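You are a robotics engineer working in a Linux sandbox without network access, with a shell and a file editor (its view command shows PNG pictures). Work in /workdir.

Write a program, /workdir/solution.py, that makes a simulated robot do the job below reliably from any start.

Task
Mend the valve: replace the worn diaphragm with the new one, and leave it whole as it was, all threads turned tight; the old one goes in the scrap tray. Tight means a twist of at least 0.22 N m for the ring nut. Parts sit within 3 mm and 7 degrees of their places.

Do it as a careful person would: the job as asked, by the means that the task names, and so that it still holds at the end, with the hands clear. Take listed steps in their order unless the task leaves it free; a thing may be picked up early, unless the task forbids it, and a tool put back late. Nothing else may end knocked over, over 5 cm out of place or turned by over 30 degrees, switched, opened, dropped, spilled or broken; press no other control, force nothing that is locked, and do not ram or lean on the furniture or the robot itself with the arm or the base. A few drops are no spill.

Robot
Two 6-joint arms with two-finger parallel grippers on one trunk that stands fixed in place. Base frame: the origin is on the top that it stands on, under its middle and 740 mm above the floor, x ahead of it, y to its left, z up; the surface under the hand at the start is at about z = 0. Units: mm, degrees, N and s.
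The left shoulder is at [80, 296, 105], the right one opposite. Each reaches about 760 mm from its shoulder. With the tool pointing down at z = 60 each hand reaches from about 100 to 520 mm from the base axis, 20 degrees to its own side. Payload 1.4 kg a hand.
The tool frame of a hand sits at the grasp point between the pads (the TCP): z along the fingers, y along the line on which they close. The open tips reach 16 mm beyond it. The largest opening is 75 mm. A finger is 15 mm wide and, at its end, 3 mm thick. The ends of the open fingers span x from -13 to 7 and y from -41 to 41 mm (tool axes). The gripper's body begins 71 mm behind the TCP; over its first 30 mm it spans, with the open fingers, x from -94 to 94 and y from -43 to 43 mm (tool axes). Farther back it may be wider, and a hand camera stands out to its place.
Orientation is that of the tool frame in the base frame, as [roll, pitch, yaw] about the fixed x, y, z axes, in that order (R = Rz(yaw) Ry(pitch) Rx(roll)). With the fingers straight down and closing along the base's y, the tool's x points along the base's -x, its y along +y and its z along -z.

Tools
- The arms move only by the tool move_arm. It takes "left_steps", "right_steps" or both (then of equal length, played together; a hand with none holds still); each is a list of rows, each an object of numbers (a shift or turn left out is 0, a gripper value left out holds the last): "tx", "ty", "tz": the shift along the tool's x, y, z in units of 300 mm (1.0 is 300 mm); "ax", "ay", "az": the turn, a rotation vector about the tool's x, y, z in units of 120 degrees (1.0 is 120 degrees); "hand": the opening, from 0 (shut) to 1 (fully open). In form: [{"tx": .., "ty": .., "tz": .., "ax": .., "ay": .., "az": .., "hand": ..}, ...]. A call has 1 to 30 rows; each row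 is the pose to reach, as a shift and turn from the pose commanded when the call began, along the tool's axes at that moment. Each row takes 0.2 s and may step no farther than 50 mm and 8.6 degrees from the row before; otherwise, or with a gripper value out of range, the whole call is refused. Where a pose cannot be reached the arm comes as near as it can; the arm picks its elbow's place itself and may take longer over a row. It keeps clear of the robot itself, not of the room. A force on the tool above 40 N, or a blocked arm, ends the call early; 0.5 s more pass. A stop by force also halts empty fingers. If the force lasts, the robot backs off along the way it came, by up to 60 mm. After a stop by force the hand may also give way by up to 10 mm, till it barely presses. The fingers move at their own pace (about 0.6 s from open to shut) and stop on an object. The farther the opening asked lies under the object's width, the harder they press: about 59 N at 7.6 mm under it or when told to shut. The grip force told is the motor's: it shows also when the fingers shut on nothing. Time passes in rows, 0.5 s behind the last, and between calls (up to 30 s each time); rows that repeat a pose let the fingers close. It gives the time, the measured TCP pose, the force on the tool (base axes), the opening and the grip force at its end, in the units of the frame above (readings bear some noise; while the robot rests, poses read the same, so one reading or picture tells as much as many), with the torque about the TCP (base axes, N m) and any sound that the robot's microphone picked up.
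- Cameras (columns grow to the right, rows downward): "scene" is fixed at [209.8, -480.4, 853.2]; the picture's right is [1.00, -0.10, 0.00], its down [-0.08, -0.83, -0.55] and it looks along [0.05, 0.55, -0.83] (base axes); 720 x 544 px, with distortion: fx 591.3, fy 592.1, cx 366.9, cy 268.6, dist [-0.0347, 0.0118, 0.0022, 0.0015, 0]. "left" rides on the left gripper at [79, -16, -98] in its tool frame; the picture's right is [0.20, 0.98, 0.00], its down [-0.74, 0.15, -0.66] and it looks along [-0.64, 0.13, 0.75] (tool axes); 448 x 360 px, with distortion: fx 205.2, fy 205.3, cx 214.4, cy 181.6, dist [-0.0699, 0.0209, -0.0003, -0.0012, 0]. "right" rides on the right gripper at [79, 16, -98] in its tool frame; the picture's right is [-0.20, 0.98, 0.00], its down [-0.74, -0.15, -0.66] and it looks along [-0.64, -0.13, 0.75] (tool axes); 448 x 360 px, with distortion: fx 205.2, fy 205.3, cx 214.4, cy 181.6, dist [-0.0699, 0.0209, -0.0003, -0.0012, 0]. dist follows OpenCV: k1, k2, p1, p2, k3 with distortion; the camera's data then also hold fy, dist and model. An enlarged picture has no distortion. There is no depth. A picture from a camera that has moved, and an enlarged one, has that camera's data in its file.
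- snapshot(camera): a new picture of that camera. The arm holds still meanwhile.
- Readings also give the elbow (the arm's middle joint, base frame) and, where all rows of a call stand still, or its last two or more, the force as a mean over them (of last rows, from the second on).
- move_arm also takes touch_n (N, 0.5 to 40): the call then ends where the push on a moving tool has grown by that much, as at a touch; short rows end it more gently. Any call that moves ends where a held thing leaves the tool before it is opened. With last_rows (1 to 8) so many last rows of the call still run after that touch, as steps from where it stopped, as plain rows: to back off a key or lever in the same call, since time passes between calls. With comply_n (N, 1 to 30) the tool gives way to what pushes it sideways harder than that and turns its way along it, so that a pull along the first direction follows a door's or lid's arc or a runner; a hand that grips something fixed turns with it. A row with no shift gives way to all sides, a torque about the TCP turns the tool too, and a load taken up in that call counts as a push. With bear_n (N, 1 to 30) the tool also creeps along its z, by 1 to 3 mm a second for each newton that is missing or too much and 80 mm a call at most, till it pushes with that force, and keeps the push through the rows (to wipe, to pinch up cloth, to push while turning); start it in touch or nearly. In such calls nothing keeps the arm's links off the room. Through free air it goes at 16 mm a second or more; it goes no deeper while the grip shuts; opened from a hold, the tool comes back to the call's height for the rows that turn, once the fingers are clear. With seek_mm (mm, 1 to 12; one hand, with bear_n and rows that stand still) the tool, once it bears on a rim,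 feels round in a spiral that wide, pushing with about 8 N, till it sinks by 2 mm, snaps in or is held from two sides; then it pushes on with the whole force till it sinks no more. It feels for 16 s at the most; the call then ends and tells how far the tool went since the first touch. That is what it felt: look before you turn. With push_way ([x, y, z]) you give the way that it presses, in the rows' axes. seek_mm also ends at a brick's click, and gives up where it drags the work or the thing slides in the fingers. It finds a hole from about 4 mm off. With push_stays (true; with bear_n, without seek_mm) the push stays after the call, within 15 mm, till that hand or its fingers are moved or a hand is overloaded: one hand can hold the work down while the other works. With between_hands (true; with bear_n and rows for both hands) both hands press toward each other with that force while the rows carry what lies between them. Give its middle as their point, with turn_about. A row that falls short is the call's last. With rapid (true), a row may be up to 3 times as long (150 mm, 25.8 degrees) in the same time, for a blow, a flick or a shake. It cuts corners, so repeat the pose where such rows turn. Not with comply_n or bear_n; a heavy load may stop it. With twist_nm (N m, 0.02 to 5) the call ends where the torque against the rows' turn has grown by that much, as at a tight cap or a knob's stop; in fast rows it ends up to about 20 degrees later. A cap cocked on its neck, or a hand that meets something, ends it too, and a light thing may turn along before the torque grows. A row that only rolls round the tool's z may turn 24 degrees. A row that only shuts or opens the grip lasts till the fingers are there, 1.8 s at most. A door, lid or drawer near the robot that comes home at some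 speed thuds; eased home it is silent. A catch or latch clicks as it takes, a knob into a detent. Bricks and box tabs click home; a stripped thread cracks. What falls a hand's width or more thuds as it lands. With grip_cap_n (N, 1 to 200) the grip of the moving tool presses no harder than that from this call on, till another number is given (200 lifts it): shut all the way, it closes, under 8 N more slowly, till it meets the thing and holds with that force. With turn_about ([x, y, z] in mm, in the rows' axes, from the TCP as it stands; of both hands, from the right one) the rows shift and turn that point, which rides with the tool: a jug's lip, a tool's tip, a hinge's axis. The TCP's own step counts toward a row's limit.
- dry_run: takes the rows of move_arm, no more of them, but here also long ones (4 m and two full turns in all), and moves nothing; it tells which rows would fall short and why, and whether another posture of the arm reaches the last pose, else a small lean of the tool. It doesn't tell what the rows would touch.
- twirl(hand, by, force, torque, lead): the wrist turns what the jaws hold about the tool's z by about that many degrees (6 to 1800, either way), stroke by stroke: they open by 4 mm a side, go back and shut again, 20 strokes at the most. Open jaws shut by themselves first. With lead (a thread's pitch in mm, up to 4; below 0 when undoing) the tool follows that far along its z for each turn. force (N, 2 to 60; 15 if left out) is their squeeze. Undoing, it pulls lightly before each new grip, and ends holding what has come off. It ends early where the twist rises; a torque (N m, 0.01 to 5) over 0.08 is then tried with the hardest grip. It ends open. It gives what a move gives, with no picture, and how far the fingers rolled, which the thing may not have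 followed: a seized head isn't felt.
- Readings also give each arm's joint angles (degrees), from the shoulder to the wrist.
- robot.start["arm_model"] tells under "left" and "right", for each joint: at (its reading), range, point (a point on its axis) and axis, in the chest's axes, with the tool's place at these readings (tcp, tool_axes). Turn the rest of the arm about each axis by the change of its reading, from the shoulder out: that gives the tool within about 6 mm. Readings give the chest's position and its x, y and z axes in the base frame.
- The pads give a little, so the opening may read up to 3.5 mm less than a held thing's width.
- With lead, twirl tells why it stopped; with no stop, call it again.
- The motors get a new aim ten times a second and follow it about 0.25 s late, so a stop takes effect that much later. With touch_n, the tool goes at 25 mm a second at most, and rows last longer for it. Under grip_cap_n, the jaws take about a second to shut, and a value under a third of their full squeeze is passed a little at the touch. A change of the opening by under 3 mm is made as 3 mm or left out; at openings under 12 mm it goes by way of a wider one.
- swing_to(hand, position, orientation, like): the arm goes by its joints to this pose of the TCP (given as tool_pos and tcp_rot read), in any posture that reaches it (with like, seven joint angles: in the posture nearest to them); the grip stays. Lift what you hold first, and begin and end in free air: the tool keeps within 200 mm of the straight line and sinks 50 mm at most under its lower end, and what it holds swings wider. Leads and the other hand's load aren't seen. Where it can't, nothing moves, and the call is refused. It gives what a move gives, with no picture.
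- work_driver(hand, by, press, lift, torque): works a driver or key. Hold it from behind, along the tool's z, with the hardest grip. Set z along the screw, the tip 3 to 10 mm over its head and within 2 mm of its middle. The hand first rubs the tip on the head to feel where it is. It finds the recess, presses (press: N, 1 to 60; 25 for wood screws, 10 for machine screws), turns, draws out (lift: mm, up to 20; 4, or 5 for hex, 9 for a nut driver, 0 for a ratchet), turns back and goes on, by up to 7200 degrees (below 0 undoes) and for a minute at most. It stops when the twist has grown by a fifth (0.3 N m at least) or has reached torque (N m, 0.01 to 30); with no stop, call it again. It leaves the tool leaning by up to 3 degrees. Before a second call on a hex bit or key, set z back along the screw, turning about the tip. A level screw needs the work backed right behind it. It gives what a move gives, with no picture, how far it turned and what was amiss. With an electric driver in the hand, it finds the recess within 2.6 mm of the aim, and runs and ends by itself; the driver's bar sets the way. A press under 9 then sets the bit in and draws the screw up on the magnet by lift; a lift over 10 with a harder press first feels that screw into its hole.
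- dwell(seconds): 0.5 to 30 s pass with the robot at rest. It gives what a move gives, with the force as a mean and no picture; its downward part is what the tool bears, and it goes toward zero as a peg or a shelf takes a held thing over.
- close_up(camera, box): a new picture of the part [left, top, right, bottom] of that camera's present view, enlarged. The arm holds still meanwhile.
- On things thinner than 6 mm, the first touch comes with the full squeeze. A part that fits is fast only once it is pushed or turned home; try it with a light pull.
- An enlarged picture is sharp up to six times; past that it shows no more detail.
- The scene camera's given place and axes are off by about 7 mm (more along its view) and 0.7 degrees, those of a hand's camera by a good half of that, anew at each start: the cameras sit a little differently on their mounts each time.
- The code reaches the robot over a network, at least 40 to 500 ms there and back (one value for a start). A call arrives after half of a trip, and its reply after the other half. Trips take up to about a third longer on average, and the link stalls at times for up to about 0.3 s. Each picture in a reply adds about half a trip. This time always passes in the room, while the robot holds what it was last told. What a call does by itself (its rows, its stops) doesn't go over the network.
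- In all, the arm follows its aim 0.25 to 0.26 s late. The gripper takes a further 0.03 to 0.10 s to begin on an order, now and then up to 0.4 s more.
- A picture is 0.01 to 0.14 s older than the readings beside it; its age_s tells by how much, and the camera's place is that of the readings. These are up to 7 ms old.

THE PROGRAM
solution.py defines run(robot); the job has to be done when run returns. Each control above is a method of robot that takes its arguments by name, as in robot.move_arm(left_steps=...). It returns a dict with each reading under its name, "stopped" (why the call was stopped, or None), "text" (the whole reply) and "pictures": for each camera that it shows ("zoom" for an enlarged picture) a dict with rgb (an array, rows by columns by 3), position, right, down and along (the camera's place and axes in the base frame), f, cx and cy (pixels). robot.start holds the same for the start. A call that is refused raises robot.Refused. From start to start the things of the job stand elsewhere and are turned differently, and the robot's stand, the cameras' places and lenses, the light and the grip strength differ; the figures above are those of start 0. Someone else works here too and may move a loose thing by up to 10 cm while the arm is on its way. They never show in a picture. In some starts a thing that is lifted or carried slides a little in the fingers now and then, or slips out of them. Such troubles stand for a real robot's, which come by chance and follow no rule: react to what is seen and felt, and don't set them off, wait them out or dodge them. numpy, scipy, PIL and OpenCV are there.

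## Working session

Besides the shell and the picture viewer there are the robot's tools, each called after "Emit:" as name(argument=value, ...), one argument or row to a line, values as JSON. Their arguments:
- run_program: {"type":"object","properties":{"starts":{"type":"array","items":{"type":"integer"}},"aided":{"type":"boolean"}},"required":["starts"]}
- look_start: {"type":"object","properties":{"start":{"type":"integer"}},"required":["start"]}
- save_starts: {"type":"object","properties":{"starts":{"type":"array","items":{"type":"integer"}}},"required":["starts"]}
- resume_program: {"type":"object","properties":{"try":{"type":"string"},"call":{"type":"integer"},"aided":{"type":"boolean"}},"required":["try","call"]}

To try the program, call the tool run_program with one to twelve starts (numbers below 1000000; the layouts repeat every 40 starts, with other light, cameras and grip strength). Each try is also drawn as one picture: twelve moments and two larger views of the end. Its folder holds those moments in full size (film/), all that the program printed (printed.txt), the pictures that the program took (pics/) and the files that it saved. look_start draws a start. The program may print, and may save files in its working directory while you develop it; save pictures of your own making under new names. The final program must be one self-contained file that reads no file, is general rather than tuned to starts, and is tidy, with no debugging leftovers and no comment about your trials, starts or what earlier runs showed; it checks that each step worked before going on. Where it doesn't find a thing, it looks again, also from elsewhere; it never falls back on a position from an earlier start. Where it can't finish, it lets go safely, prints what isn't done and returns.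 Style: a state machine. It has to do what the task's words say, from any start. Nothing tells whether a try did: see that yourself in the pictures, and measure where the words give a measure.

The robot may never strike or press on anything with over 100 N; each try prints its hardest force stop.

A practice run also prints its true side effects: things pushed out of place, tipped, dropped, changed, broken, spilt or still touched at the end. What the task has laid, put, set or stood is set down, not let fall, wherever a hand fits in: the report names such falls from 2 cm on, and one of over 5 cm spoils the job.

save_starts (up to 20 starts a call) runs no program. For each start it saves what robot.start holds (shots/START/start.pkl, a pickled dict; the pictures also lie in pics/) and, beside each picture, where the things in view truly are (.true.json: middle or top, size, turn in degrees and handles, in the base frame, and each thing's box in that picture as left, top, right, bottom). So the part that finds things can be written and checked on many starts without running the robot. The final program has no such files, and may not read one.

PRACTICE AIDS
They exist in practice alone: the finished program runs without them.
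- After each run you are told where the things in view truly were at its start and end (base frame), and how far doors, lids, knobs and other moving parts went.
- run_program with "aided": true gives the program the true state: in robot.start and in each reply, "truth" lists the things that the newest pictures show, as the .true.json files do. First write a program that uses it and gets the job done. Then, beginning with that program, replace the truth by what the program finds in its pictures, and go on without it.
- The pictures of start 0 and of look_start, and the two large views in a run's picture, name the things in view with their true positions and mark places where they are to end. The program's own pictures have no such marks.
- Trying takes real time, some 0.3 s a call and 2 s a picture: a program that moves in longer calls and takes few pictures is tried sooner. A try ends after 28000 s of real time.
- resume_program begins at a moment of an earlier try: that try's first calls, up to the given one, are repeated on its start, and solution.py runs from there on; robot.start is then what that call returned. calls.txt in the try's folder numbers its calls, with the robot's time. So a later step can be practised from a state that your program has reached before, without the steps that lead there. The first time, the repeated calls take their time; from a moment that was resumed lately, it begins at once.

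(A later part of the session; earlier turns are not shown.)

```bash
cd /workdir && wc -l src/*.py && cat src/a_geometry.py && cat mk.py && cat drop.py && cat src/z_dev.py
```

```text
  185 src/a_geometry.py
  282 src/b_vision.py
  217 src/c_arm.py
  303 src/d_bench.py
  500 src/e_job.py
  124 src/z_dev.py
 1611 total
"""Mend the dosing valve: swap its worn diaphragm for the new one.

From the body up the valve holds the diaphragm, the piston with its spring, the air cylinder
and the ring nut. The arm nearest to it undoes the nut, stands the parts on the mat, lays the
worn diaphragm in the scrap tray, builds the valve up on the new one and tightens the nut.
All places come from pictures. Lengths are in mm, angles in degrees, poses are 4 x 4 matrices.
"""
from collections import Counter, namedtuple
from contextlib import contextmanager, suppress
from dataclasses import dataclass
from enum import Enum, auto
from itertools import chain, product

import cv2
import numpy as np
from scipy import ndimage
from scipy.spatial import ConvexHull
from scipy.spatial.transform import Rotation


class Trouble(Exception):
    """A step did not come out as it should."""


class Stuck(Trouble):
    """A part does not follow a light pull."""


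class Jammed(Trouble):
    """The nut got tight before it was down."""


# ---------------------------------------------------------------------------------- poses

def pose(place=(0, 0, 0), turn=(0, 0, 0)):
    """The pose with this position and rotation vector."""
    result = np.eye(4)
    result[:3, :3] = Rotation.from_rotvec(turn, degrees=True).as_matrix()
    result[:3, 3] = place
    return result


def inverse(frame):
    return np.linalg.inv(frame)


def apply(frame, points):
    return np.asarray(points) @ frame[:3, :3].T + frame[:3, 3]


def nudge(frame, step, about=None):
    """The frame shifted by step[:3] and turned by step[3:] about a point, by default its origin."""
    about = frame[:3, 3] if about is None else about
    return pose(about + step[:3], step[3:]) @ pose(-about) @ frame


def gap(start, end):
    """The step that nudges start onto end."""
    turn = Rotation.from_matrix(end[:3, :3] @ start[:3, :3].T).as_rotvec(degrees=True)
    return np.r_[end[:3, 3] - start[:3, 3], turn]


def raised(frame, height):
    return pose((0, 0, height)) @ frame


def length(vector):
    return float(np.linalg.norm(vector))


def bearing(vector):
    return float(np.degrees(np.arctan2(vector[1], vector[0])))


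def tilt(frame):
    """The angle between the frame's z and the vertical."""
    return float(np.degrees(np.arccos(np.clip(frame[2, 2], -1, 1))))


def upright(frame):
    """The frame stood upright on the mat."""
    return pose((*frame[:2, 3], 0), (0, 0, bearing(frame[:3, 0])))


def tool_pose(place, heading, lean=0):
    """The tool with its fingers down, leaning by so much toward the heading."""
    return pose(place, (0, 0, heading)) @ pose(turn=(0, 180 - lean, 0))


# --------------------------------------------------------------------------------- shapes

# A convex solid. One that is not traced only hides others: its own outline is not looked for.
Solid = namedtuple("Solid", "corners planes colour traced")


def solid(corners, colour, traced=True):
    corners = np.array(corners, float)
    planes = np.unique(ConvexHull(corners).equations.round(5), axis=0)
    return Solid(corners, planes, colour, traced)


def lathe(profile, colour, at=(0, 0), sides=40, traced=True):
    """A round solid from its profile of (radius, height)."""
    angles = np.arange(sides) * 2 * np.pi / sides
    corners = [(at[0] + r * np.cos(a), at[1] + r * np.sin(a), z) for r, z in profile for a in angles]
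    return solid(corners, colour, traced)


def block(half_x, half_y, bottom, top, colour, bevel=0.6, at=(0, 0), traced=True):
    corners = [(at[0] + i * (half_x - a), at[1] + j * (half_y - b), z + k * c)
               for i, j, (z, k) in product((-1, 1), (-1, 1), ((bottom, 1), (top, -1)))
               for a, b, c in bevel * (1 - np.eye(3))]
    return solid(corners, colour, traced)


def placed(shape, frame):
    """A shape, which is a list of solids, moved to a pose."""
    back = inverse(frame)
    return [s._replace(corners=apply(frame, s.corners), planes=s.planes @ back) for s in shape]


def corners_of(shape):
    return np.vstack([s.corners for s in shape if s.traced])


def finger_shape(opening):
    """The fingers and the gripper's body in the tool frame."""
    shape = [block(45, 52, -85, -66, "dark", at=(-30, 0), traced=False)]
    cuts = [(-3.65, 5.95, 0.2, 2.55, 16), (-5, 7, 0, 2.95, 15), (-15.1, 7, 0, 4.8, 3.9),
            (-30.4, 7.1, 1, 7.9, -13), (-65, 8, 2, 24, -50), (-70, 8, 2, 24, -66)]
    for side, (first, last, traced) in product((-1, 1), ((0, 3, True), (2, 4, True), (3, 6, False))):
        corners = [(x, side * (opening / 2 + y), z) for x0, x1, y0, y1, z in cuts[first:last]
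                   for x in (x0, x1) for y in (y0, y1)]
        shape.append(solid(corners, "dark", traced))
    return shape


def hand_points(opening):
    """Points that fill the fingers, the gripper's body and its camera, in the tool frame."""
    boxes = [((-94, 45), (-45, 45), (-101, -71)), ((-45, 45), (-45, 45), (-150, -120)),
             ((62, 96), (-33, 33), (-115, -81))]
    for side, (back, thickness, depths) in product((-1, 1), (
            (-13, 4, (3, 16)), (-30, 8, (-13, 0)), (-60, 20, (-45, -25)), (-94, 24, (-71, -58)))):
        boxes.append(((back, 7), (side * opening / 2, side * (opening / 2 + thickness)), depths))
    return np.array([point for box in boxes
                     for point in product(*(np.linspace(a, b, 2 + int(abs(b - a) / 18)) for a, b in box))])


def tube(profile, colour):
    """A hollow round shape from the (radius, height) corners of its wall."""
    return [solid([(r * np.cos(a), r * np.sin(a), z) for r, z in profile
                   for a in np.radians(start + np.linspace(0, 30, 4))], colour) for start in range(0, 360, 30)]


def tray_shape():
    """A floor and four walls, each of which reaches half way round its corners."""
    shape = [block(54, 44, 0, TRAY_FLOOR, "brass", traced=False)]
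    for side in range(4):
        angles = np.radians(45 + 90 * side + np.linspace(0, 90, 6))
        ways = np.c_[np.cos(angles), np.sin(angles)]
        shape.append(solid([(*corner, z) for radius, z in ((6.3, 0), (10, 3.7), (10, 32))
                            for corner in np.sign(ways) * (50, 40) + radius * ways], "brass"))
    return shape


def diaphragm_shape(colour):
    return [lathe([(16.8, 0.9), (16.8, 6)], colour), lathe([(7, 6), (7, 24.4), (5.4, 26)], colour)]


BODY = ([block(39.85, 59.95, -0.1, 7.9, "dark", 1.25), block(24.9, 24.9, 30, 52, "steel", 2.1),
         lathe([(20, 52), (20, 62)], "steel", sides=12, traced=False)]
        + tube([(18.3, 52), (22.1, 52), (22.1, 68), (21, 70), (18.3, 70)], "steel")
        + [block(7, 12, 33, 48, "brass", at=(0, y), traced=False) for y in (-37, 37)]
        + [block(17.5, 7.5, 8, 30, "dark", at=(0, y)) for y in (-22.5, 22.5)]
        + [lathe([(4.7, 8.8), (4.7, 9.6), (2.9, 10.5)], "steel", at, 16) for at in product((-28, 28), (-48, 48))])
PISTON = [lathe([(13.5, 0), (14, 0.5), (14, 20.2), (12.3, 22)], "brass"),
          lathe([(14.02, 14.2), (14.4, 14.9), (14.4, 16.5), (14.02, 17.2)], "black")]
SPRING = [lathe([(10.5, 0), (10.5, 28)], "steel", traced=False)]
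CYLINDER = [lathe([(18.4, 9), (18.4, 60), (15.6, 63.3)], "blue"),
            lathe([(5.9, 63.3), (5.9, 74)], "steel", traced=False)]
NUT = [lathe([(26.9, 0), (27.6, 1.3), (27.6, 16.2), (26.35, 18)], "red")]
TRAY_FLOOR = 4
TRAY = tray_shape()
NUT_TIGHT, NUT_FREE = 63, 69  # Height of the nut's foot at the two ends of its thread.
TIGHT_TWIST, TWIST_MARGIN = 0.22, 0.16  # N m
"""mk.py [final] [stop=STATE] [resume=run/stateNNNN.pkl] [nodraw] [extra=file]"""
import sys,base64,re
from build import build
P=['a_geometry.py','b_vision.py','c_arm.py','d_bench.py','e_job.py']
extra=''
for a in sys.argv[1:]:
    k,_,v=a.partition('=')
    if k=='stop': extra+='\nDEV["stop"]=%r\n'%v
    if k=='nodraw': extra+='\nDEV["draw"]=False\n'
    if k=='extra': extra+=open(v).read()
    if k=='resume': extra+='\nDEV["resume"]=%r\nDEV["from"]=%d\n'%(base64.b64encode(open(v,'rb').read()).decode(),int(re.search(r'state(\d+)',v)[1]))
build(P,dev='final' not in sys.argv,extra=extra)

DEV["inject"] = True


def dev_inject(robot, kw):
    job = DEV["job"]
    rng = DEV.setdefault("rng", np.random.default_rng(int(robot.start["pictures"]["scene"]["rgb"].sum())))
    side = "left" if "left_steps" in kw else "right"
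    arm = next(a for a in job.bench.arms if a.side == side)
    part, rows = job.bench.load(arm), kw[side + "_steps"]
    if not part or set(kw) - {side + "_steps", "touch_n"} or not part.fills(arm):
        return None
    if job.state.name not in DEV.setdefault("states", rng.permutation(["LIFT_CYLINDER", "LIFT_PISTON", "SCRAP_DIAPHRAGM", "FIT_DIAPHRAGM", "FIT_PISTON", "FIT_CYLINDER"])[:3]):
        return None
    left = DEV.setdefault("way", {}).setdefault(job.state.name, rng.uniform(5, 300))
    places = np.array([(0, 0, 0)] + [(r["tx"], r["ty"], r["tz"]) for r in rows]) * 300
    run = np.cumsum(np.linalg.norm(np.diff(places, axis=0), axis=1))
    DEV["way"][job.state.name] -= run[-1]
    if not 0 < left <= run[-1]:
        return None
    k = int(np.searchsorted(run, left))
    rows = rows[:k] + [{**r, "hand": (part.width + 5) / 75} for r in rows[k:k + 2]]
    robot.move_arm(**{side + "_steps": rows})
    r = robot.move_arm(**{side + "_steps": [{"hand": 0.05}]})
    DEV["call"] += 1
    DEV["way"][job.state.name] = -1
    print("DROP", job.state.name, part.name, r[side + "_tool_pos"], "valve", job.bench.body.frame[:2, 3].round())
    return {**r, "stopped": "the held thing left the tool"}


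# ------------------------------------------------------------------------------ development
import json, pickle, base64, time, sys
np.set_printoptions(suppress=True, precision=2, linewidth=220)
DEV = dict(fit=0, call=0, truth={}, draw=True, tag="")
import builtins


def print(*a):
    with open("log.txt", "a") as f:
        builtins.print(*a, file=f)
    if a and a[0] in ("Trouble:", "Not done:"):
        builtins.print("#%d" % DEV["call"], " ".join(map(str, a))[:110])


def dev_keep(picture, shape, guess, spread, others, span):
    if DEV["draw"]:
        pack = lambda S: [(s.corners.astype(np.float32), s.colour, s.traced) for s in S]
        pickle.dump(dict(png=cv2.imencode(".png", picture.raw)[1].tobytes(), K=picture.matrix, place=picture.place, grey=picture.grey, shape=pack(shape), guess=guess, spread=spread, others=pack(others), span=span, who=sys._getframe(2).f_code.co_name), open("fit%03d.pkl" % (DEV["fit"] + 1), "wb"))


def dev_fit(picture, line, offsets, clarity, misses, step, H):
    DEV["fit"] += 1
    good = (clarity > 0.25) & (abs(misses) < 1.5)
    who = sys._getframe(2).f_code.co_name
    print("     fit", DEV["fit"], who, DEV["tag"], "n", len(good), "inl %.2f" % good.mean(), "x", step, "sd", np.sqrt(np.diag(np.linalg.inv(H))))
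    if DEV["draw"]:
        im = picture.raw[:, :, ::-1].copy()
        for u, g, c in zip(line.pixels, good, clarity):
            cv2.circle(im, tuple(np.round(u).astype(int)), 1, (0, 255, 0) if g else (255, 0, 255) if c > 0.25 else (0, 160, 255), -1)
        cv2.imwrite("fit%03d_%s.jpg" % (DEV["fit"], who), im, [1, 88])


STANDARD = ("time:", "chest") + tuple(s + k for s in ("left", "right") for k in ("_tool_pos", "_tcp_rot", "_ft_force", "_torque", "_gripper_width", "_finger_force", "_joint angles", "_elbow", " joints allow"))


def dev_move(arm, rows, options, lag):
    r, h = arm.reading, arm.side
    f = sys._getframe(2)
    names = []
    while f and len(names) < 3 and f.f_code.co_name != "run":
        if f.f_code.co_name not in ("steer", "send"):
            names.append(f.f_code.co_name)
        f = f.f_back
    extra = [l for l in r["text"].split("\n") if l and not l.startswith(STANDARD) and "mean force" not in l and l != r["stopped"]]
    print("#%d [%.0f] %s %s n%d %s: at %s lag %s F %s M %s w %s g %s" % (DEV["call"], r["time"], h[0], "<".join(names), len(rows), options or "", arm.tool[:3, 3].round(1), lag.round(1), r[h + "_ft_force"], r[h + "_torque"], r[h + "_gripper_width"], r[h + "_finger_force"]), ("STOP " + r["stopped"]) if r["stopped"] else "", extra or "")


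def dev_note(*a):
    print("     note", *a)


def dev_spot(camera, thing, place, frame, score):
    print("     spot", camera.name, thing.name, place.round(), "->", None if frame is None else (frame[:3, 3].round(1), round(tilt(frame), 1), round(bearing(frame[:3, 0]))), "score %.2f" % score)


class DevPickler(pickle.Pickler):
    def persistent_id(self, o):
        if isinstance(o, DevRobot): return "robot"
        if isinstance(o, type) and o.__module__ == __name__: return "class " + o.__name__
        if isinstance(o, State): return "state " + o.name
        if isinstance(o, np.ndarray) and o.dtype == np.uint8 and o.ndim == 3: return "picture %d %d" % o.shape[:2]


def dev_save(job):
    DevPickler(open("state%04d.pkl" % DEV["call"], "wb")).dump(job)


def dev_state(job):
    DEV["job"] = job
    print("=== STATE", job.state.name, "call", DEV["call"], "real %.0f" % (time.time() - DEV.setdefault("t0", time.time())), "error", [(a.side, a.error.round(1)) for a in job.bench.arms])
    dev_save(job)
    if job.state.name == DEV.get("stop"):
        job.state = State.WITHDRAW
    if job.state.name == "UNDO_NUT" or DEV.get("stop"):
        dev_map(job.bench)
        print("   things", [(t.name, t.frame[:3, 3].round(), round(bearing(t.frame[:3, 0]))) for t in (job.bench.body, job.bench.tray, job.bench.new) if t.frame is not None])


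def dev_map(b):
    im = cv2.resize(np.dstack([b.bare * 255] * 3).astype(np.uint8), None, fx=4, fy=4, interpolation=cv2.INTER_NEAREST)
    for s in b.solids():
        cv2.polylines(im, [cv2.convexHull(((s.corners[:, :2] + (5, 655)) * 0.4).astype(np.int32))], True, (0, 0, 255))
    cv2.imwrite("map.jpg", im[::-1])


def dev_trouble(job):
    job.bench.scene.snapshot()


def dev_resume(robot):
    import io
    class U(pickle.Unpickler):
        def persistent_load(self, k):
            kind, *rest = k.split()
            return robot if kind == "robot" else globals()[rest[0]] if kind == "class" else State[rest[0]] if kind == "state" else np.zeros((int(rest[0]), int(rest[1]), 3), np.uint8)
    job = U(io.BytesIO(base64.b64decode(DEV["resume"]))).load()
    for a in job.bench.arms:
        a.reading = robot.start
    DEV["call"] = DEV["from"]
    return job


class DevRobot:
    def __init__(self, robot):
        self.robot, self.Refused = robot, robot.Refused
        self.start = dict(robot.start)

    def __getattr__(self, name):
        if name.startswith("__"):

        def call(**kw):
            r = (dev_inject(self.robot, kw) if name == "move_arm" and DEV.get("inject") else None) or getattr(self.robot, name)(**kw)
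            DEV["call"] += 1
            for t in r.get("truth") or []:
                if "centre" in t:
                    now = (t["centre"], t["tilt"], t["yaw"] if t["name"] == "ring nut" else 0)
                    if DEV["truth"].get(t["name"]) != now:
                        print("        TRUTH", t["name"], now[:2], t["yaw"])
                    DEV["truth"][t["name"]] = now
            return r
        return call
```

```bash
cd /workdir && cat src/b_vision.py
```

```text
# --------------------------------------------------------------------------------- vision

# Mean and spread of log(red / green), log(blue / green) and log brightness, balanced on the mat.
COLOURS = {
    "mat": ((-0.29, -0.225, -0.2), (0.06, 0.045, 0.5)),
    "dark": ((-0.02, -0.07, -0.95), (0.07, 0.06, 0.55)),
    "black": ((-0.02, -0.15, -1.5), (0.15, 0.25, 0.55)),
    "steel": ((-0.04, -0.07, 0.1), (0.09, 0.06, 0.5)),
    "white": ((0.02, -0.08, 0.4), (0.05, 0.04, 0.45)),
    "red": ((1.0, -0.22, -0.6), (0.3, 0.18, 0.6)),
    "blue": ((-0.5, 0.45, -0.55), (0.28, 0.18, 0.6)),
    "brown": ((0.33, -0.44, -0.55), (0.09, 0.18, 0.5)),
    "brass": ((0.1, -1.1, -0.3), (0.16, 0.32, 0.55)),
}
COLOUR_INDEX = {name: index for index, name in enumerate(COLOURS)}
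MEANS, SPREADS = np.array(list(COLOURS.values()), np.float32).swapaxes(0, 1)

# Points on a shape's visible outline, with the colours expected inside and outside of it.
Outline = namedtuple("Outline", "points pixels normals inside outside")


def intrinsics(shot):
    return np.array([[shot["f"], 0, shot["cx"]], [0, shot.get("fy", shot["f"]), shot["cy"]], [0, 0, 1.0]])


def camera_pose(shot):
    axes = np.array([shot["right"], shot["down"], shot["along"]]).T
    return pose(shot["position"], Rotation.from_matrix(axes).as_rotvec(degrees=True))


def white_balance(shot):
    """The colour that grey has in this camera, judged by the green mat."""
    rgb = shot["rgb"][::3, ::3].reshape(-1, 3) + 1.0
    green = (rgb[:, 1] > 1.15 * rgb[:, 0]) & (rgb[:, 1] > 1.1 * rgb[:, 2]) & (rgb[:, 1] > 30)
    return np.median(rgb[green] if green.any() else rgb, axis=0) / (0.73, 1, 0.79)


def likeness(traits, colour):
    """From 0 to 1, how well pixels suit the colours with these indices."""
    excess = (((traits - MEANS[colour]) / SPREADS[colour]) ** 2).sum(axis=-1) - 2
    return (1 + np.maximum(excess, 0) / 6) ** -3


class Picture:
    """A picture without distortion, taken from a known pose."""

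    def __init__(self, shot, place, grey):
        self.matrix, self.place = intrinsics(shot), place
        rgb = shot["rgb"]
        if "dist" in shot:
            rgb = cv2.undistort(rgb, self.matrix, np.array(shot["dist"], float))
        self.raw, self.grey = rgb, grey  #DEV
        self.rgb = cv2.GaussianBlur(rgb.astype(np.float32), (0, 0), 0.8)
        logs = np.log((self.rgb + 2) / grey.astype(np.float32))
        self.traits = np.dstack([logs[..., 0] - logs[..., 1], logs[..., 2] - logs[..., 1],
                                 np.log(np.exp(logs).mean(axis=-1) / 0.84)])

    def project(self, points):
        seen = apply(inverse(self.place), points) @ self.matrix.T
        return seen[..., :2] / np.maximum(seen[..., 2:], 1e-3)

    def rays(self, pixels):
        rays = np.c_[pixels, np.ones(len(pixels))] @ np.linalg.inv(self.matrix).T @ self.place[:3, :3].T
        return rays / np.linalg.norm(rays, axis=1, keepdims=True)

    def scale(self, point):
        """Pixels to the millimetre at this point."""
        return self.matrix[0, 0] / max(apply(inverse(self.place), point)[2], 1)

    def within(self, pixels, border=0):
        return ((pixels >= border) & (pixels < np.array(self.rgb.shape[1::-1]) - 1 - border)).all(axis=-1)

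    def share(self, colour, pixels):
        """How well these pixels suit the colours with these indices; 0 outside the picture."""
        shown = self.within(pixels)
        column, row = np.moveaxis(np.where(shown[..., None], pixels, 0).round().astype(int), -1, 0)
        return likeness(self.traits[row, column], colour) * shown

    def shows_mat(self, points):
        """For each point whether the bare mat is seen in its direction."""
        return self.share(COLOUR_INDEX["mat"], self.project(points)) > 0.35


def first_hits(picture, shape, pixels):
    """For each pixel the solid that it shows, or -1, and the distance to it."""
    origin, rays = picture.place[:3, 3], picture.rays(pixels)
    distances = []
    for piece in shape:
        slope = rays @ piece.planes[:, :3].T
        cut = -(piece.planes[:, :3] @ origin + piece.planes[:, 3]) / np.where(abs(slope) < 1e-9, 1e-9, slope)
        near = np.where(slope < 0, cut, -np.inf).max(axis=1)
        far = np.where(slope >= 0, cut, np.inf).min(axis=1)
        distances.append(np.where((near < far) & (near > 0), near, np.inf))
    nearest = np.min(distances, axis=0)
    return np.where(np.isfinite(nearest), np.argmin(distances, axis=0), -1), nearest


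def outline(picture, shape, others=(), spacing=4):
    """The shape's outline as the picture should show it among the other solids."""
    samples = [np.empty((0, 6))]
    for index, piece in enumerate(shape):
        if not piece.traced or apply(inverse(picture.place), piece.corners)[:, 2].min() < 5:
            continue
        pixels = picture.project(piece.corners)
        start = cv2.convexHull(pixels.astype(np.float32), returnPoints=False)[:, 0]
        end = np.roll(start, -1)
        edges = pixels[end] - pixels[start]
        sizes = np.linalg.norm(edges, axis=1)
        marks = np.r_[0, np.cumsum(sizes)]
        along = np.arange(spacing / 2, min(marks[-1], 5000), spacing)
        edge = np.searchsorted(marks, along) - 1
        part = ((along - marks[edge]) / sizes[edge])[:, None]
        points = piece.corners[start[edge]] * (1 - part) + piece.corners[end[edge]] * part
        normals = edges[edge, ::-1] * (1, -1) / sizes[edge, None]
        normals *= np.sign(((picture.project(points) - pixels.mean(axis=0)) * normals).sum(axis=1))[:, None]
        samples.append(np.c_[points, normals, np.full(len(edge), index)])
    samples = np.vstack(samples)
    samples = samples[picture.within(picture.project(samples[:, :3]), 4)]
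    points, normals, owner = samples[:, :3], samples[:, 3:5], samples[:, 5]
    pixels, solids = picture.project(points), list(shape) + list(others)
    colours = np.array([COLOUR_INDEX[s.colour] for s in solids] + [COLOUR_INDEX["mat"]])
    inner, _ = first_hits(picture, solids, pixels - 1.5 * normals)
    outer, behind = first_hits(picture, solids, pixels + 2.5 * normals)
    distance = np.linalg.norm(points - picture.place[:3, 3], axis=1)
    shown = (inner == owner) & (behind > distance - 1.5) & (colours[inner] != colours[outer])
    return Outline(points[shown], pixels[shown], normals[shown], colours[inner[shown]], colours[outer[shown]])


def profiles(layer, line, steps):
    """For each outline point the layer's values at these steps along its normal."""
    across = line.normals[:, None] * steps[:, None]
    spots = [(line.pixels + side * line.normals[:, ::-1] * (-1, 1))[:, None] + across for side in (-2, -1, 0, 1, 2)]
    return np.mean([cv2.remap(layer, spot.astype(np.float32), None, cv2.INTER_LINEAR, borderMode=cv2.BORDER_REPLICATE)
                    for spot in spots], axis=0)


def agreement(picture, shape, others):
    """The share of the shape's outline that lies right on an edge, whatever the colours there are."""
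    line = outline(picture, shape, others)
    if len(line.points) < 30:
        return 0.0
    rgb = profiles(picture.rgb, line, np.arange(-7, 8))
    return float(np.mean(abs(np.linalg.norm(rgb[:, 2:] - rgb[:, :-2], axis=2).argmax(axis=1) - 6) <= 1))


def edge_offsets(picture, line, reach):
    """How far along its normal each outline point finds its edge, and how clear that edge is."""
    band = int(np.clip(reach / 2, 3, 8))
    steps = np.arange(-reach - 3 * band, reach + band + 1)
    rows = np.arange(len(line.pixels))
    rgb, traits = profiles(picture.rgb, line, steps), profiles(picture.traits, line, steps)
    at = np.arange(3 * band, len(steps) - band)

    def bands(values):
        """Means just outside of each step, just inside of it, and deeper inside, where no gloss pales it."""
        sums = np.pad(np.cumsum(values, axis=1), ((0, 0), (1, 0))) / band
        return [sums[:, first + band] - sums[:, first] for first in (at + 1, at - band, at - 3 * band)]

    expected = MEANS[line.inside] - MEANS[line.outside]
    telling = expected / (SPREADS[line.inside] ** 2 + SPREADS[line.outside] ** 2)
    outer, inner, _ = bands(np.einsum("nsc,nc->ns", traits, telling) / (telling * expected).sum(axis=1)[:, None])
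    own_outside, own_inside, own_deep = bands(likeness(traits, line.inside[:, None]))
    ground_outside, ground_inside, _ = bands(likeness(traits, line.outside[:, None]))
    clarity = np.sqrt(np.maximum(own_inside, 0.7 * own_deep)) * np.maximum.reduce([
        np.clip(2.5 * (inner - outer), 0, 1) * np.sqrt(ground_outside),
        0.6 * (own_inside - own_outside), 0.8 * (ground_outside - ground_inside)])
    slope = np.pad(np.linalg.norm(rgb[:, 2:] - rgb[:, :-2], axis=2), ((0, 0), (1, 1)))
    best = (clarity * np.sqrt(slope[:, at] + 0.5) * np.exp(-0.5 * (steps[at] / (1.2 * reach)) ** 2)).argmax(axis=1)
    peak = at[best]
    for _ in range(2):
        climb = np.stack([slope[rows, peak + d] for d in (0, -1, 1)]).argmax(axis=0)
        peak = peak + climb.choose([0, -1, 1])
    before, top, after = (slope[rows, peak + d] for d in (-1, 0, 1))
    fraction = np.clip(0.5 * (before - after) / np.minimum(before - 2 * top + after, -1e-6), -0.5, 0.5)
    return steps[peak] + fraction, clarity[rows, best]


def best_slide(picture, line, axes, span):
    """How far to shift the outline along two axes to lay it best on the picture's colours."""
    slides = np.array(list(product(np.linspace(-span, span, 31), repeat=2)))
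    pixels = picture.project(line.points + (slides @ axes)[:, None])
    depth = max(3, span / 15 * picture.scale(line.points.mean(axis=0))) * line.normals
    inner, outer = pixels - depth, pixels + depth
    score = picture.share(line.inside, inner) * (
        1 + picture.share(line.outside, outer) - picture.share(line.inside, outer))
    return slides[score.mean(axis=1).argmax()]


def locate(picture, shape, guess, spread, others=(), span=0):
    """Fit a shape to the picture: its pose, and the share of its outline that was found.

    The spread tells how far the guess may be off, along and about its own axes.
    With a span, in mm, the shape is first sought that far around the guess.
    """
    middle = corners_of(shape).mean(axis=0)
    firmness = np.diag(1 / np.square(spread))
    scale = picture.scale(apply(guess, middle))

    def frame(step):
        return guess @ nudge(np.eye(4), step, middle)

    def motion(step, points):
        own = apply(inverse(frame(step)), points)
        return np.stack([picture.project(apply(frame(step + 1e-3 * axis), own)) - picture.project(points)
                         for axis in np.eye(6)], axis=-1) / 1e-3

    dev_keep(picture, shape, guess, spread, others, span)  #DEV
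    step = np.zeros(6)
    line = outline(picture, placed(shape, guess), others, 6)
    if span and len(line.points):
        loosest = np.argsort(np.negative(spread[:3]), kind="stable")[:2]
        step[loosest] = best_slide(picture, line, guess[:3, loosest].T, span)
    for reach in (8, 6, 4, 3, 2, 1.2, 0.8, 0.6)[0 if span > 10 else 2 if span else 4:]:
        reach = int(np.clip(reach * scale, 3, 30))
        line = outline(picture, placed(shape, frame(step)), others)
        if len(line.points) < 30:
            return guess, 0.0
        offsets, clarity = edge_offsets(picture, line, reach)
        slopes = np.einsum("ni,nij->nj", line.normals, motion(step, line.points))
        change = np.zeros(6)
        for round_ in range(12):
            misses, slack = offsets - slopes @ change, max(0.8, reach * 0.7 ** round_)
            weights = (clarity > 0.25) * clarity / (1 + (misses / slack) ** 2) ** 2 / (2 * max(1, slack)) ** 2
            change = np.linalg.solve(firmness + (slopes.T * weights) @ slopes,
                                     (slopes.T * weights) @ offsets - firmness @ step)
        step = step + change
    dev_fit(picture, line, offsets, clarity, misses, step, firmness + (slopes.T * weights) @ slopes)  #DEV
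    found = float(np.mean((clarity > 0.25) & (abs(misses) < 1.5)))
    return frame(step), max(found, (found + agreement(picture, placed(shape, frame(step)), others)) / 2)


def patches(picture, shape, colour, others):
    """Where on the mat the shape may stand, by patches of its colour and size; the likeliest first."""
    corners = corners_of([s for s in shape if s.colour == colour])
    middle, origin = corners.mean(axis=0), picture.place[:3, 3]
    ground = lathe([(1.3 * abs(corners_of(shape)[:, :2]).max() + 10, z) for z in (0, 1)], "mat").corners
    mask = ndimage.binary_closing(likeness(picture.traits, COLOUR_INDEX[colour]) > 0.35)
    count, _, stats, centres = cv2.connectedComponentsWithStats(mask.astype(np.uint8))
    found = []
    for index in range(1, count):
        area, ray = stats[index, cv2.CC_STAT_AREA], picture.rays(centres[[index]])[0]
        if area < 8 or ray[2] > -0.05:
            continue
        place = origin + ray * (middle[2] - origin[2]) / ray[2] - middle
        filled = area / cv2.contourArea(cv2.convexHull(picture.project(corners + place).astype(np.float32)))
        if not (0.15 < filled < 3 and place[0] > -50 and length(place) < 900):
            continue
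        on_mat = sum(picture.share(COLOUR_INDEX[floor], picture.project(ground + place)).mean()
                     for floor in ("mat", "brass") if floor != colour)
        hit = first_hits(picture, others, centres[[index]])[0][0]
        if on_mat > 0.05 and (hit < 0 or others[hit].colour != colour):
            found.append((abs(np.log(filled)) - 2 * on_mat, index, place))
    return [place for _, _, place in sorted(found)]


class Camera:
    def __init__(self, robot, name):
        self.robot, self.name = robot, name
        self.lens = robot.start["pictures"][name]
        self.grey = white_balance(self.lens)
        self.place = camera_pose(self.lens)

    def snapshot(self):
        shot = self.robot.snapshot(camera=self.name)["pictures"][self.name]
        return Picture(shot, self.place, self.grey)

    def close_up(self, points, margin):
        """An enlarged picture of the points and so many mm around them; None if they are out of view."""
        seen = apply(inverse(self.place), points)
        if seen[:, 2].min() < 10:
            return None
        pixels = cv2.projectPoints(seen, np.zeros(3), np.zeros(3), intrinsics(self.lens),
                                   np.array(self.lens["dist"], float))[0][:, 0]
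        border = margin * self.lens["f"] / seen[:, 2].mean()
        low = np.maximum(pixels.min(axis=0) - border, 0)
        high = np.minimum(pixels.max(axis=0) + border, self.lens["rgb"].shape[1::-1])
        if (high - low).min() < 16:
            return None
        box = [int(round(edge)) for edge in (*low, *high)]
        return Picture(self.robot.close_up(camera=self.name, box=box)["pictures"]["zoom"], self.place, self.grey)
```

```bash
cd /workdir && cat src/c_arm.py
```

```text
# ----------------------------------------------------------------------------------- arms

FULL_OPENING = 75
LEAN = 15  # Leaning outward by this much, the hand reaches higher and its camera sees more.


class Arm:
    """One arm with its camera. Poses given to it are true ones; error maps its readings to those."""

    def __init__(self, robot, side):
        self.robot, self.side, self.reading = robot, side, robot.start
        model = robot.start["arm_model"][side]
        chest = np.array(robot.start["chest position"])
        turning = [i for i, axis in enumerate(model["axis"]) if length(axis) > 0.5]
        self.axes = np.array(model["axis"], float)[turning]
        self.axes /= np.linalg.norm(self.axes, axis=1, keepdims=True)
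        self.pivots = np.array(model["point"])[turning] + chest
        self.limits = (np.array(model["range"]) - np.array(model["at"])[:, None])[turning]
        self.rest = pose(np.array(model["tcp"]) + chest,
                         Rotation.from_matrix(np.array(model["tool_axes"]).T).as_rotvec(degrees=True))
        self.base = self.pivots[0, :2]
        self.outward = np.sign(self.base[1])
        self.home = self.lookout(55 * self.outward)
        self.aim = self.read()
        self.error = np.zeros(6)
        self.gripped = None  # The opening at which the fingers took hold.
        self.eye = Camera(robot, side)
        self.mount = inverse(self.read()) @ self.eye.place

    # ---- what the readings tell

    def read(self):
        turn = Rotation.from_euler("xyz", self.reading[self.side + "_tcp_rot"], degrees=True)
        return pose(self.reading[self.side + "_tool_pos"], turn.as_rotvec(degrees=True))

    @property
    def opening(self):
        return self.reading[self.side + "_gripper_width"]

    @property
    def holding(self):
        """Whether the fingers still press on what they gripped."""
        pressing = self.reading[self.side + "_finger_force"] > 3
        return self.gripped is not None and pressing and abs(self.opening - self.gripped) < 2.5

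    @property
    def twist(self):
        return self.reading[self.side + "_torque"][2]

    def heading(self, place):
        return bearing(np.asarray(place)[:2] - self.base)

    @property
    def wrist(self):
        """How far the hand is rolled out of the arm's plane, clockwise from above."""
        tool = self.tool
        return (self.heading(tool[:3, 3]) - bearing(tool[:3, 1]) + 270) % 360 - 180

    def lookout(self, heading):
        """A pose drawn back and high, from which the camera overlooks the mat."""
        return pose((*self.base, 0), (0, 0, heading)) @ tool_pose((190, 0, 190), 0, LEAN)

    def plane(self, frame):
        """Turns a step from the axes of the arm's plane, in which the error is kept, to the base's."""
        return np.kron(np.eye(2), pose(turn=(0, 0, self.heading(frame[:3, 3])))[:3, :3])

    @property
    def tool(self):
        read = self.read()
        return nudge(read, self.plane(read) @ self.error)

    @tool.setter
    def tool(self, true):
        read = self.read()
        self.error = self.plane(read).T @ gap(read, true)

    def as_read(self, frame):
        return nudge(frame, -self.plane(frame) @ self.error)

    @property
    def camera(self):
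        self.eye.place = self.tool @ self.mount
        return self.eye

    def fingers(self):
        return placed(finger_shape(self.opening), self.tool)

    def calibrate(self):
        """Find how the camera truly sits, by the finger tips that it sees. Returns whether it saw them."""
        shape = finger_shape(self.opening)
        picture = self.camera.close_up(apply(self.tool, corners_of(shape)), 9)
        guesses = [pose(depth * picture.place[:3, 2]) @ self.tool for depth in (0, -6, 6, -12, 12)]
        frames = [locate(picture, shape, guess, (5, 5, 5, 0.3, 0.3, 0.3), span=8)[0] for guess in guesses]
        scores = [agreement(picture, placed(shape, frame), ()) for frame in frames]
        dev_note("calibrate", np.array(scores), gap(np.eye(4), inverse(self.tool) @ frames[np.argmax(scores)]))  #DEV
        if max(scores) > 0.8:
            self.mount = inverse(frames[np.argmax(scores)]) @ self.tool @ self.mount
        return max(scores) > 0.8

    # ---- kinematics

    def room(self, frame):
        """Degrees left to the nearest joint limit at this pose; negative if it is out of reach."""
        goal, weights = self.as_read(frame), np.array([1, 1, 1, 3.5, 3.5, 3.5])
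        angles = np.zeros(len(self.axes))
        angles[0] = (self.heading(goal[:3, 3]) - self.heading(self.rest[:3, 3])) * self.axes[0, 2]
        for _ in range(25):
            link, axes, pivots = np.eye(4), [], []
            for axis, pivot, angle in zip(self.axes, self.pivots, angles):
                axes.append(link[:3, :3] @ axis)
                pivots.append(apply(link, pivot))
                link = link @ nudge(np.eye(4), np.r_[0, 0, 0, axis * angle], pivot)
            tool = link @ self.rest
            miss = gap(tool, goal) * weights
            if length(miss) < 0.5:
                return float(np.minimum(angles - self.limits[:, 0], self.limits[:, 1] - angles).min())
            slopes = np.c_[np.radians(np.cross(axes, tool[:3, 3] - pivots)), axes].T * weights[:, None]
            change = np.linalg.solve(slopes.T @ slopes + 0.01 * np.eye(len(angles)), slopes.T @ miss)
            angles += change * min(1, 30 / abs(change).max())
        return -90.0

    # ---- motion

    def row(self, aim, opening=None):
        step = gap(np.eye(4), inverse(self.aim) @ aim) / (300, 300, 300, 120, 120, 120)
        row = dict(zip(("tx", "ty", "tz", "ax", "ay", "az"), map(float, step)))
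        return row if opening is None else {**row, "hand": min(opening / FULL_OPENING, 1.0)}

    def send(self, rows, aim, **options):
        """Play rows that end at the aim. The arm may fall short, so the aim is kept near the reading."""
        self.reading = self.robot.move_arm(**{self.side + "_steps": rows}, **options)
        lag = gap(self.read(), aim)
        dev_move(self, rows, options, lag)  #DEV
        lag *= np.repeat([3 / max(3, length(lag[:3])), 1 / max(1, length(lag[3:]))], 3)
        self.aim = nudge(self.read(), lag)
        if self.gripped is not None and not self.holding:
            self.gripped = None
            return "its hold is lost"
        return self.reading["stopped"]

    def steer(self, aims, pace=40, opening=None, **options):
        """Move through the aims at so many mm a row. Returns why the arm was stopped, if it was."""
        path, last = [], self.aim
        for aim in aims:
            step = gap(last, aim)
            count = max(1, int(np.ceil(max(length(step[:3]) / pace, length(step[3:]) / 7))))
            path += [nudge(last, step * (k + 1) / count) for k in range(count)]
            last = aim
        for first in range(0, len(path), 24):
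            part = path[first:first + 24]
            stopped = self.send([self.row(aim, opening) for aim in part], part[-1], **options)
            if stopped or length(gap(self.read(), part[-1])[:3]) > 25:
                return stopped or "fell short"
        return None

    def go(self, *frames, **options):
        """Move through poses in free air."""
        self.check(self.steer([self.as_read(frame) for frame in frames], **options))

    def check(self, stopped):
        if stopped:
            raise Trouble(f"the {self.side} arm was stopped: {stopped}")

    def shift(self, step, **options):
        """Move the aim by a step, so that the joints' lag stays as it is."""
        return self.steer([nudge(self.aim, np.asarray(step, float))], **options)

    def settle(self, goal, tolerances, point=np.eye(4), tries=3, detour=(0, 0, 0)):
        """Bring a frame that rides with the tool to the goal, within tolerances sideways and in height.

        The joints stick, but they lag alike when they come from the same side. So a fine
        correction comes in from a detour (outward, across, up), taken only along the axes that are off.
        """
        for attempt in range(tries):
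            frame = self.tool @ point
            plane, miss = self.plane(frame), gap(frame, goal)
            outward, across, up = abs(plane.T @ miss)[:3] > np.repeat(tolerances, (2, 1))
            askew = length(miss[3:5]) > 2
            if not (outward or across or up or askew):
                return
            axes = np.array([outward or up or askew, across or askew, outward or up or askew])
            step = plane.T @ miss * np.r_[axes, askew, askew, 0] * (1 if attempt < 2 else 0.7)
            aim = nudge(self.aim, plane @ step, frame[:3, 3])
            aside = pose(plane[:3, :3] @ (axes * detour)) @ aim
            self.check(self.steer([aside, aside, aim] if np.any(detour) else [aim], pace=10))

    def glide(self, goal, point=np.eye(4), **options):
        """Take a frame that rides with the tool straight up or down, making up for its drift on the way."""
        strides = int(abs(gap(self.tool @ point, goal)[2]) / 22) + 1
        for left in range(strides, 0, -1):
            step = gap(self.tool @ point, goal) * (0.7, 0.7, 1 / left, 0, 0, 0)
            height = self.aim[2, 3] + step[2]
            stopped = self.shift(step, pace=4, **options)
            if stopped or abs(self.read()[2, 3] - height) > 13:
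                return stopped or "held back"
        return None

    def bear(self, force):
        """Creep down, for a few centimetres at most, until the tool presses with this force."""
        down = [-float(axis) for axis in self.tool[2, :3]]
        self.check(self.send([self.row(self.aim)] * 10, self.aim, bear_n=force, push_way=down))

    def roll(self, angle, pace=22, **options):
        """Turn about the tool's z, clockwise from above, at so many degrees a row."""
        count = int(abs(angle) / pace) + 1
        rows = [{"az": angle * (k + 1) / count / 120} for k in range(count)]
        return self.send(rows, self.aim @ pose(turn=(0, 0, angle)), **options)

    def grip(self, force):
        self.send([self.row(self.aim, 0)], self.aim, grip_cap_n=force)
        self.gripped = self.opening

    def open(self, opening):
        self.gripped = None
        self.send([self.row(self.aim, opening)], self.aim)
```

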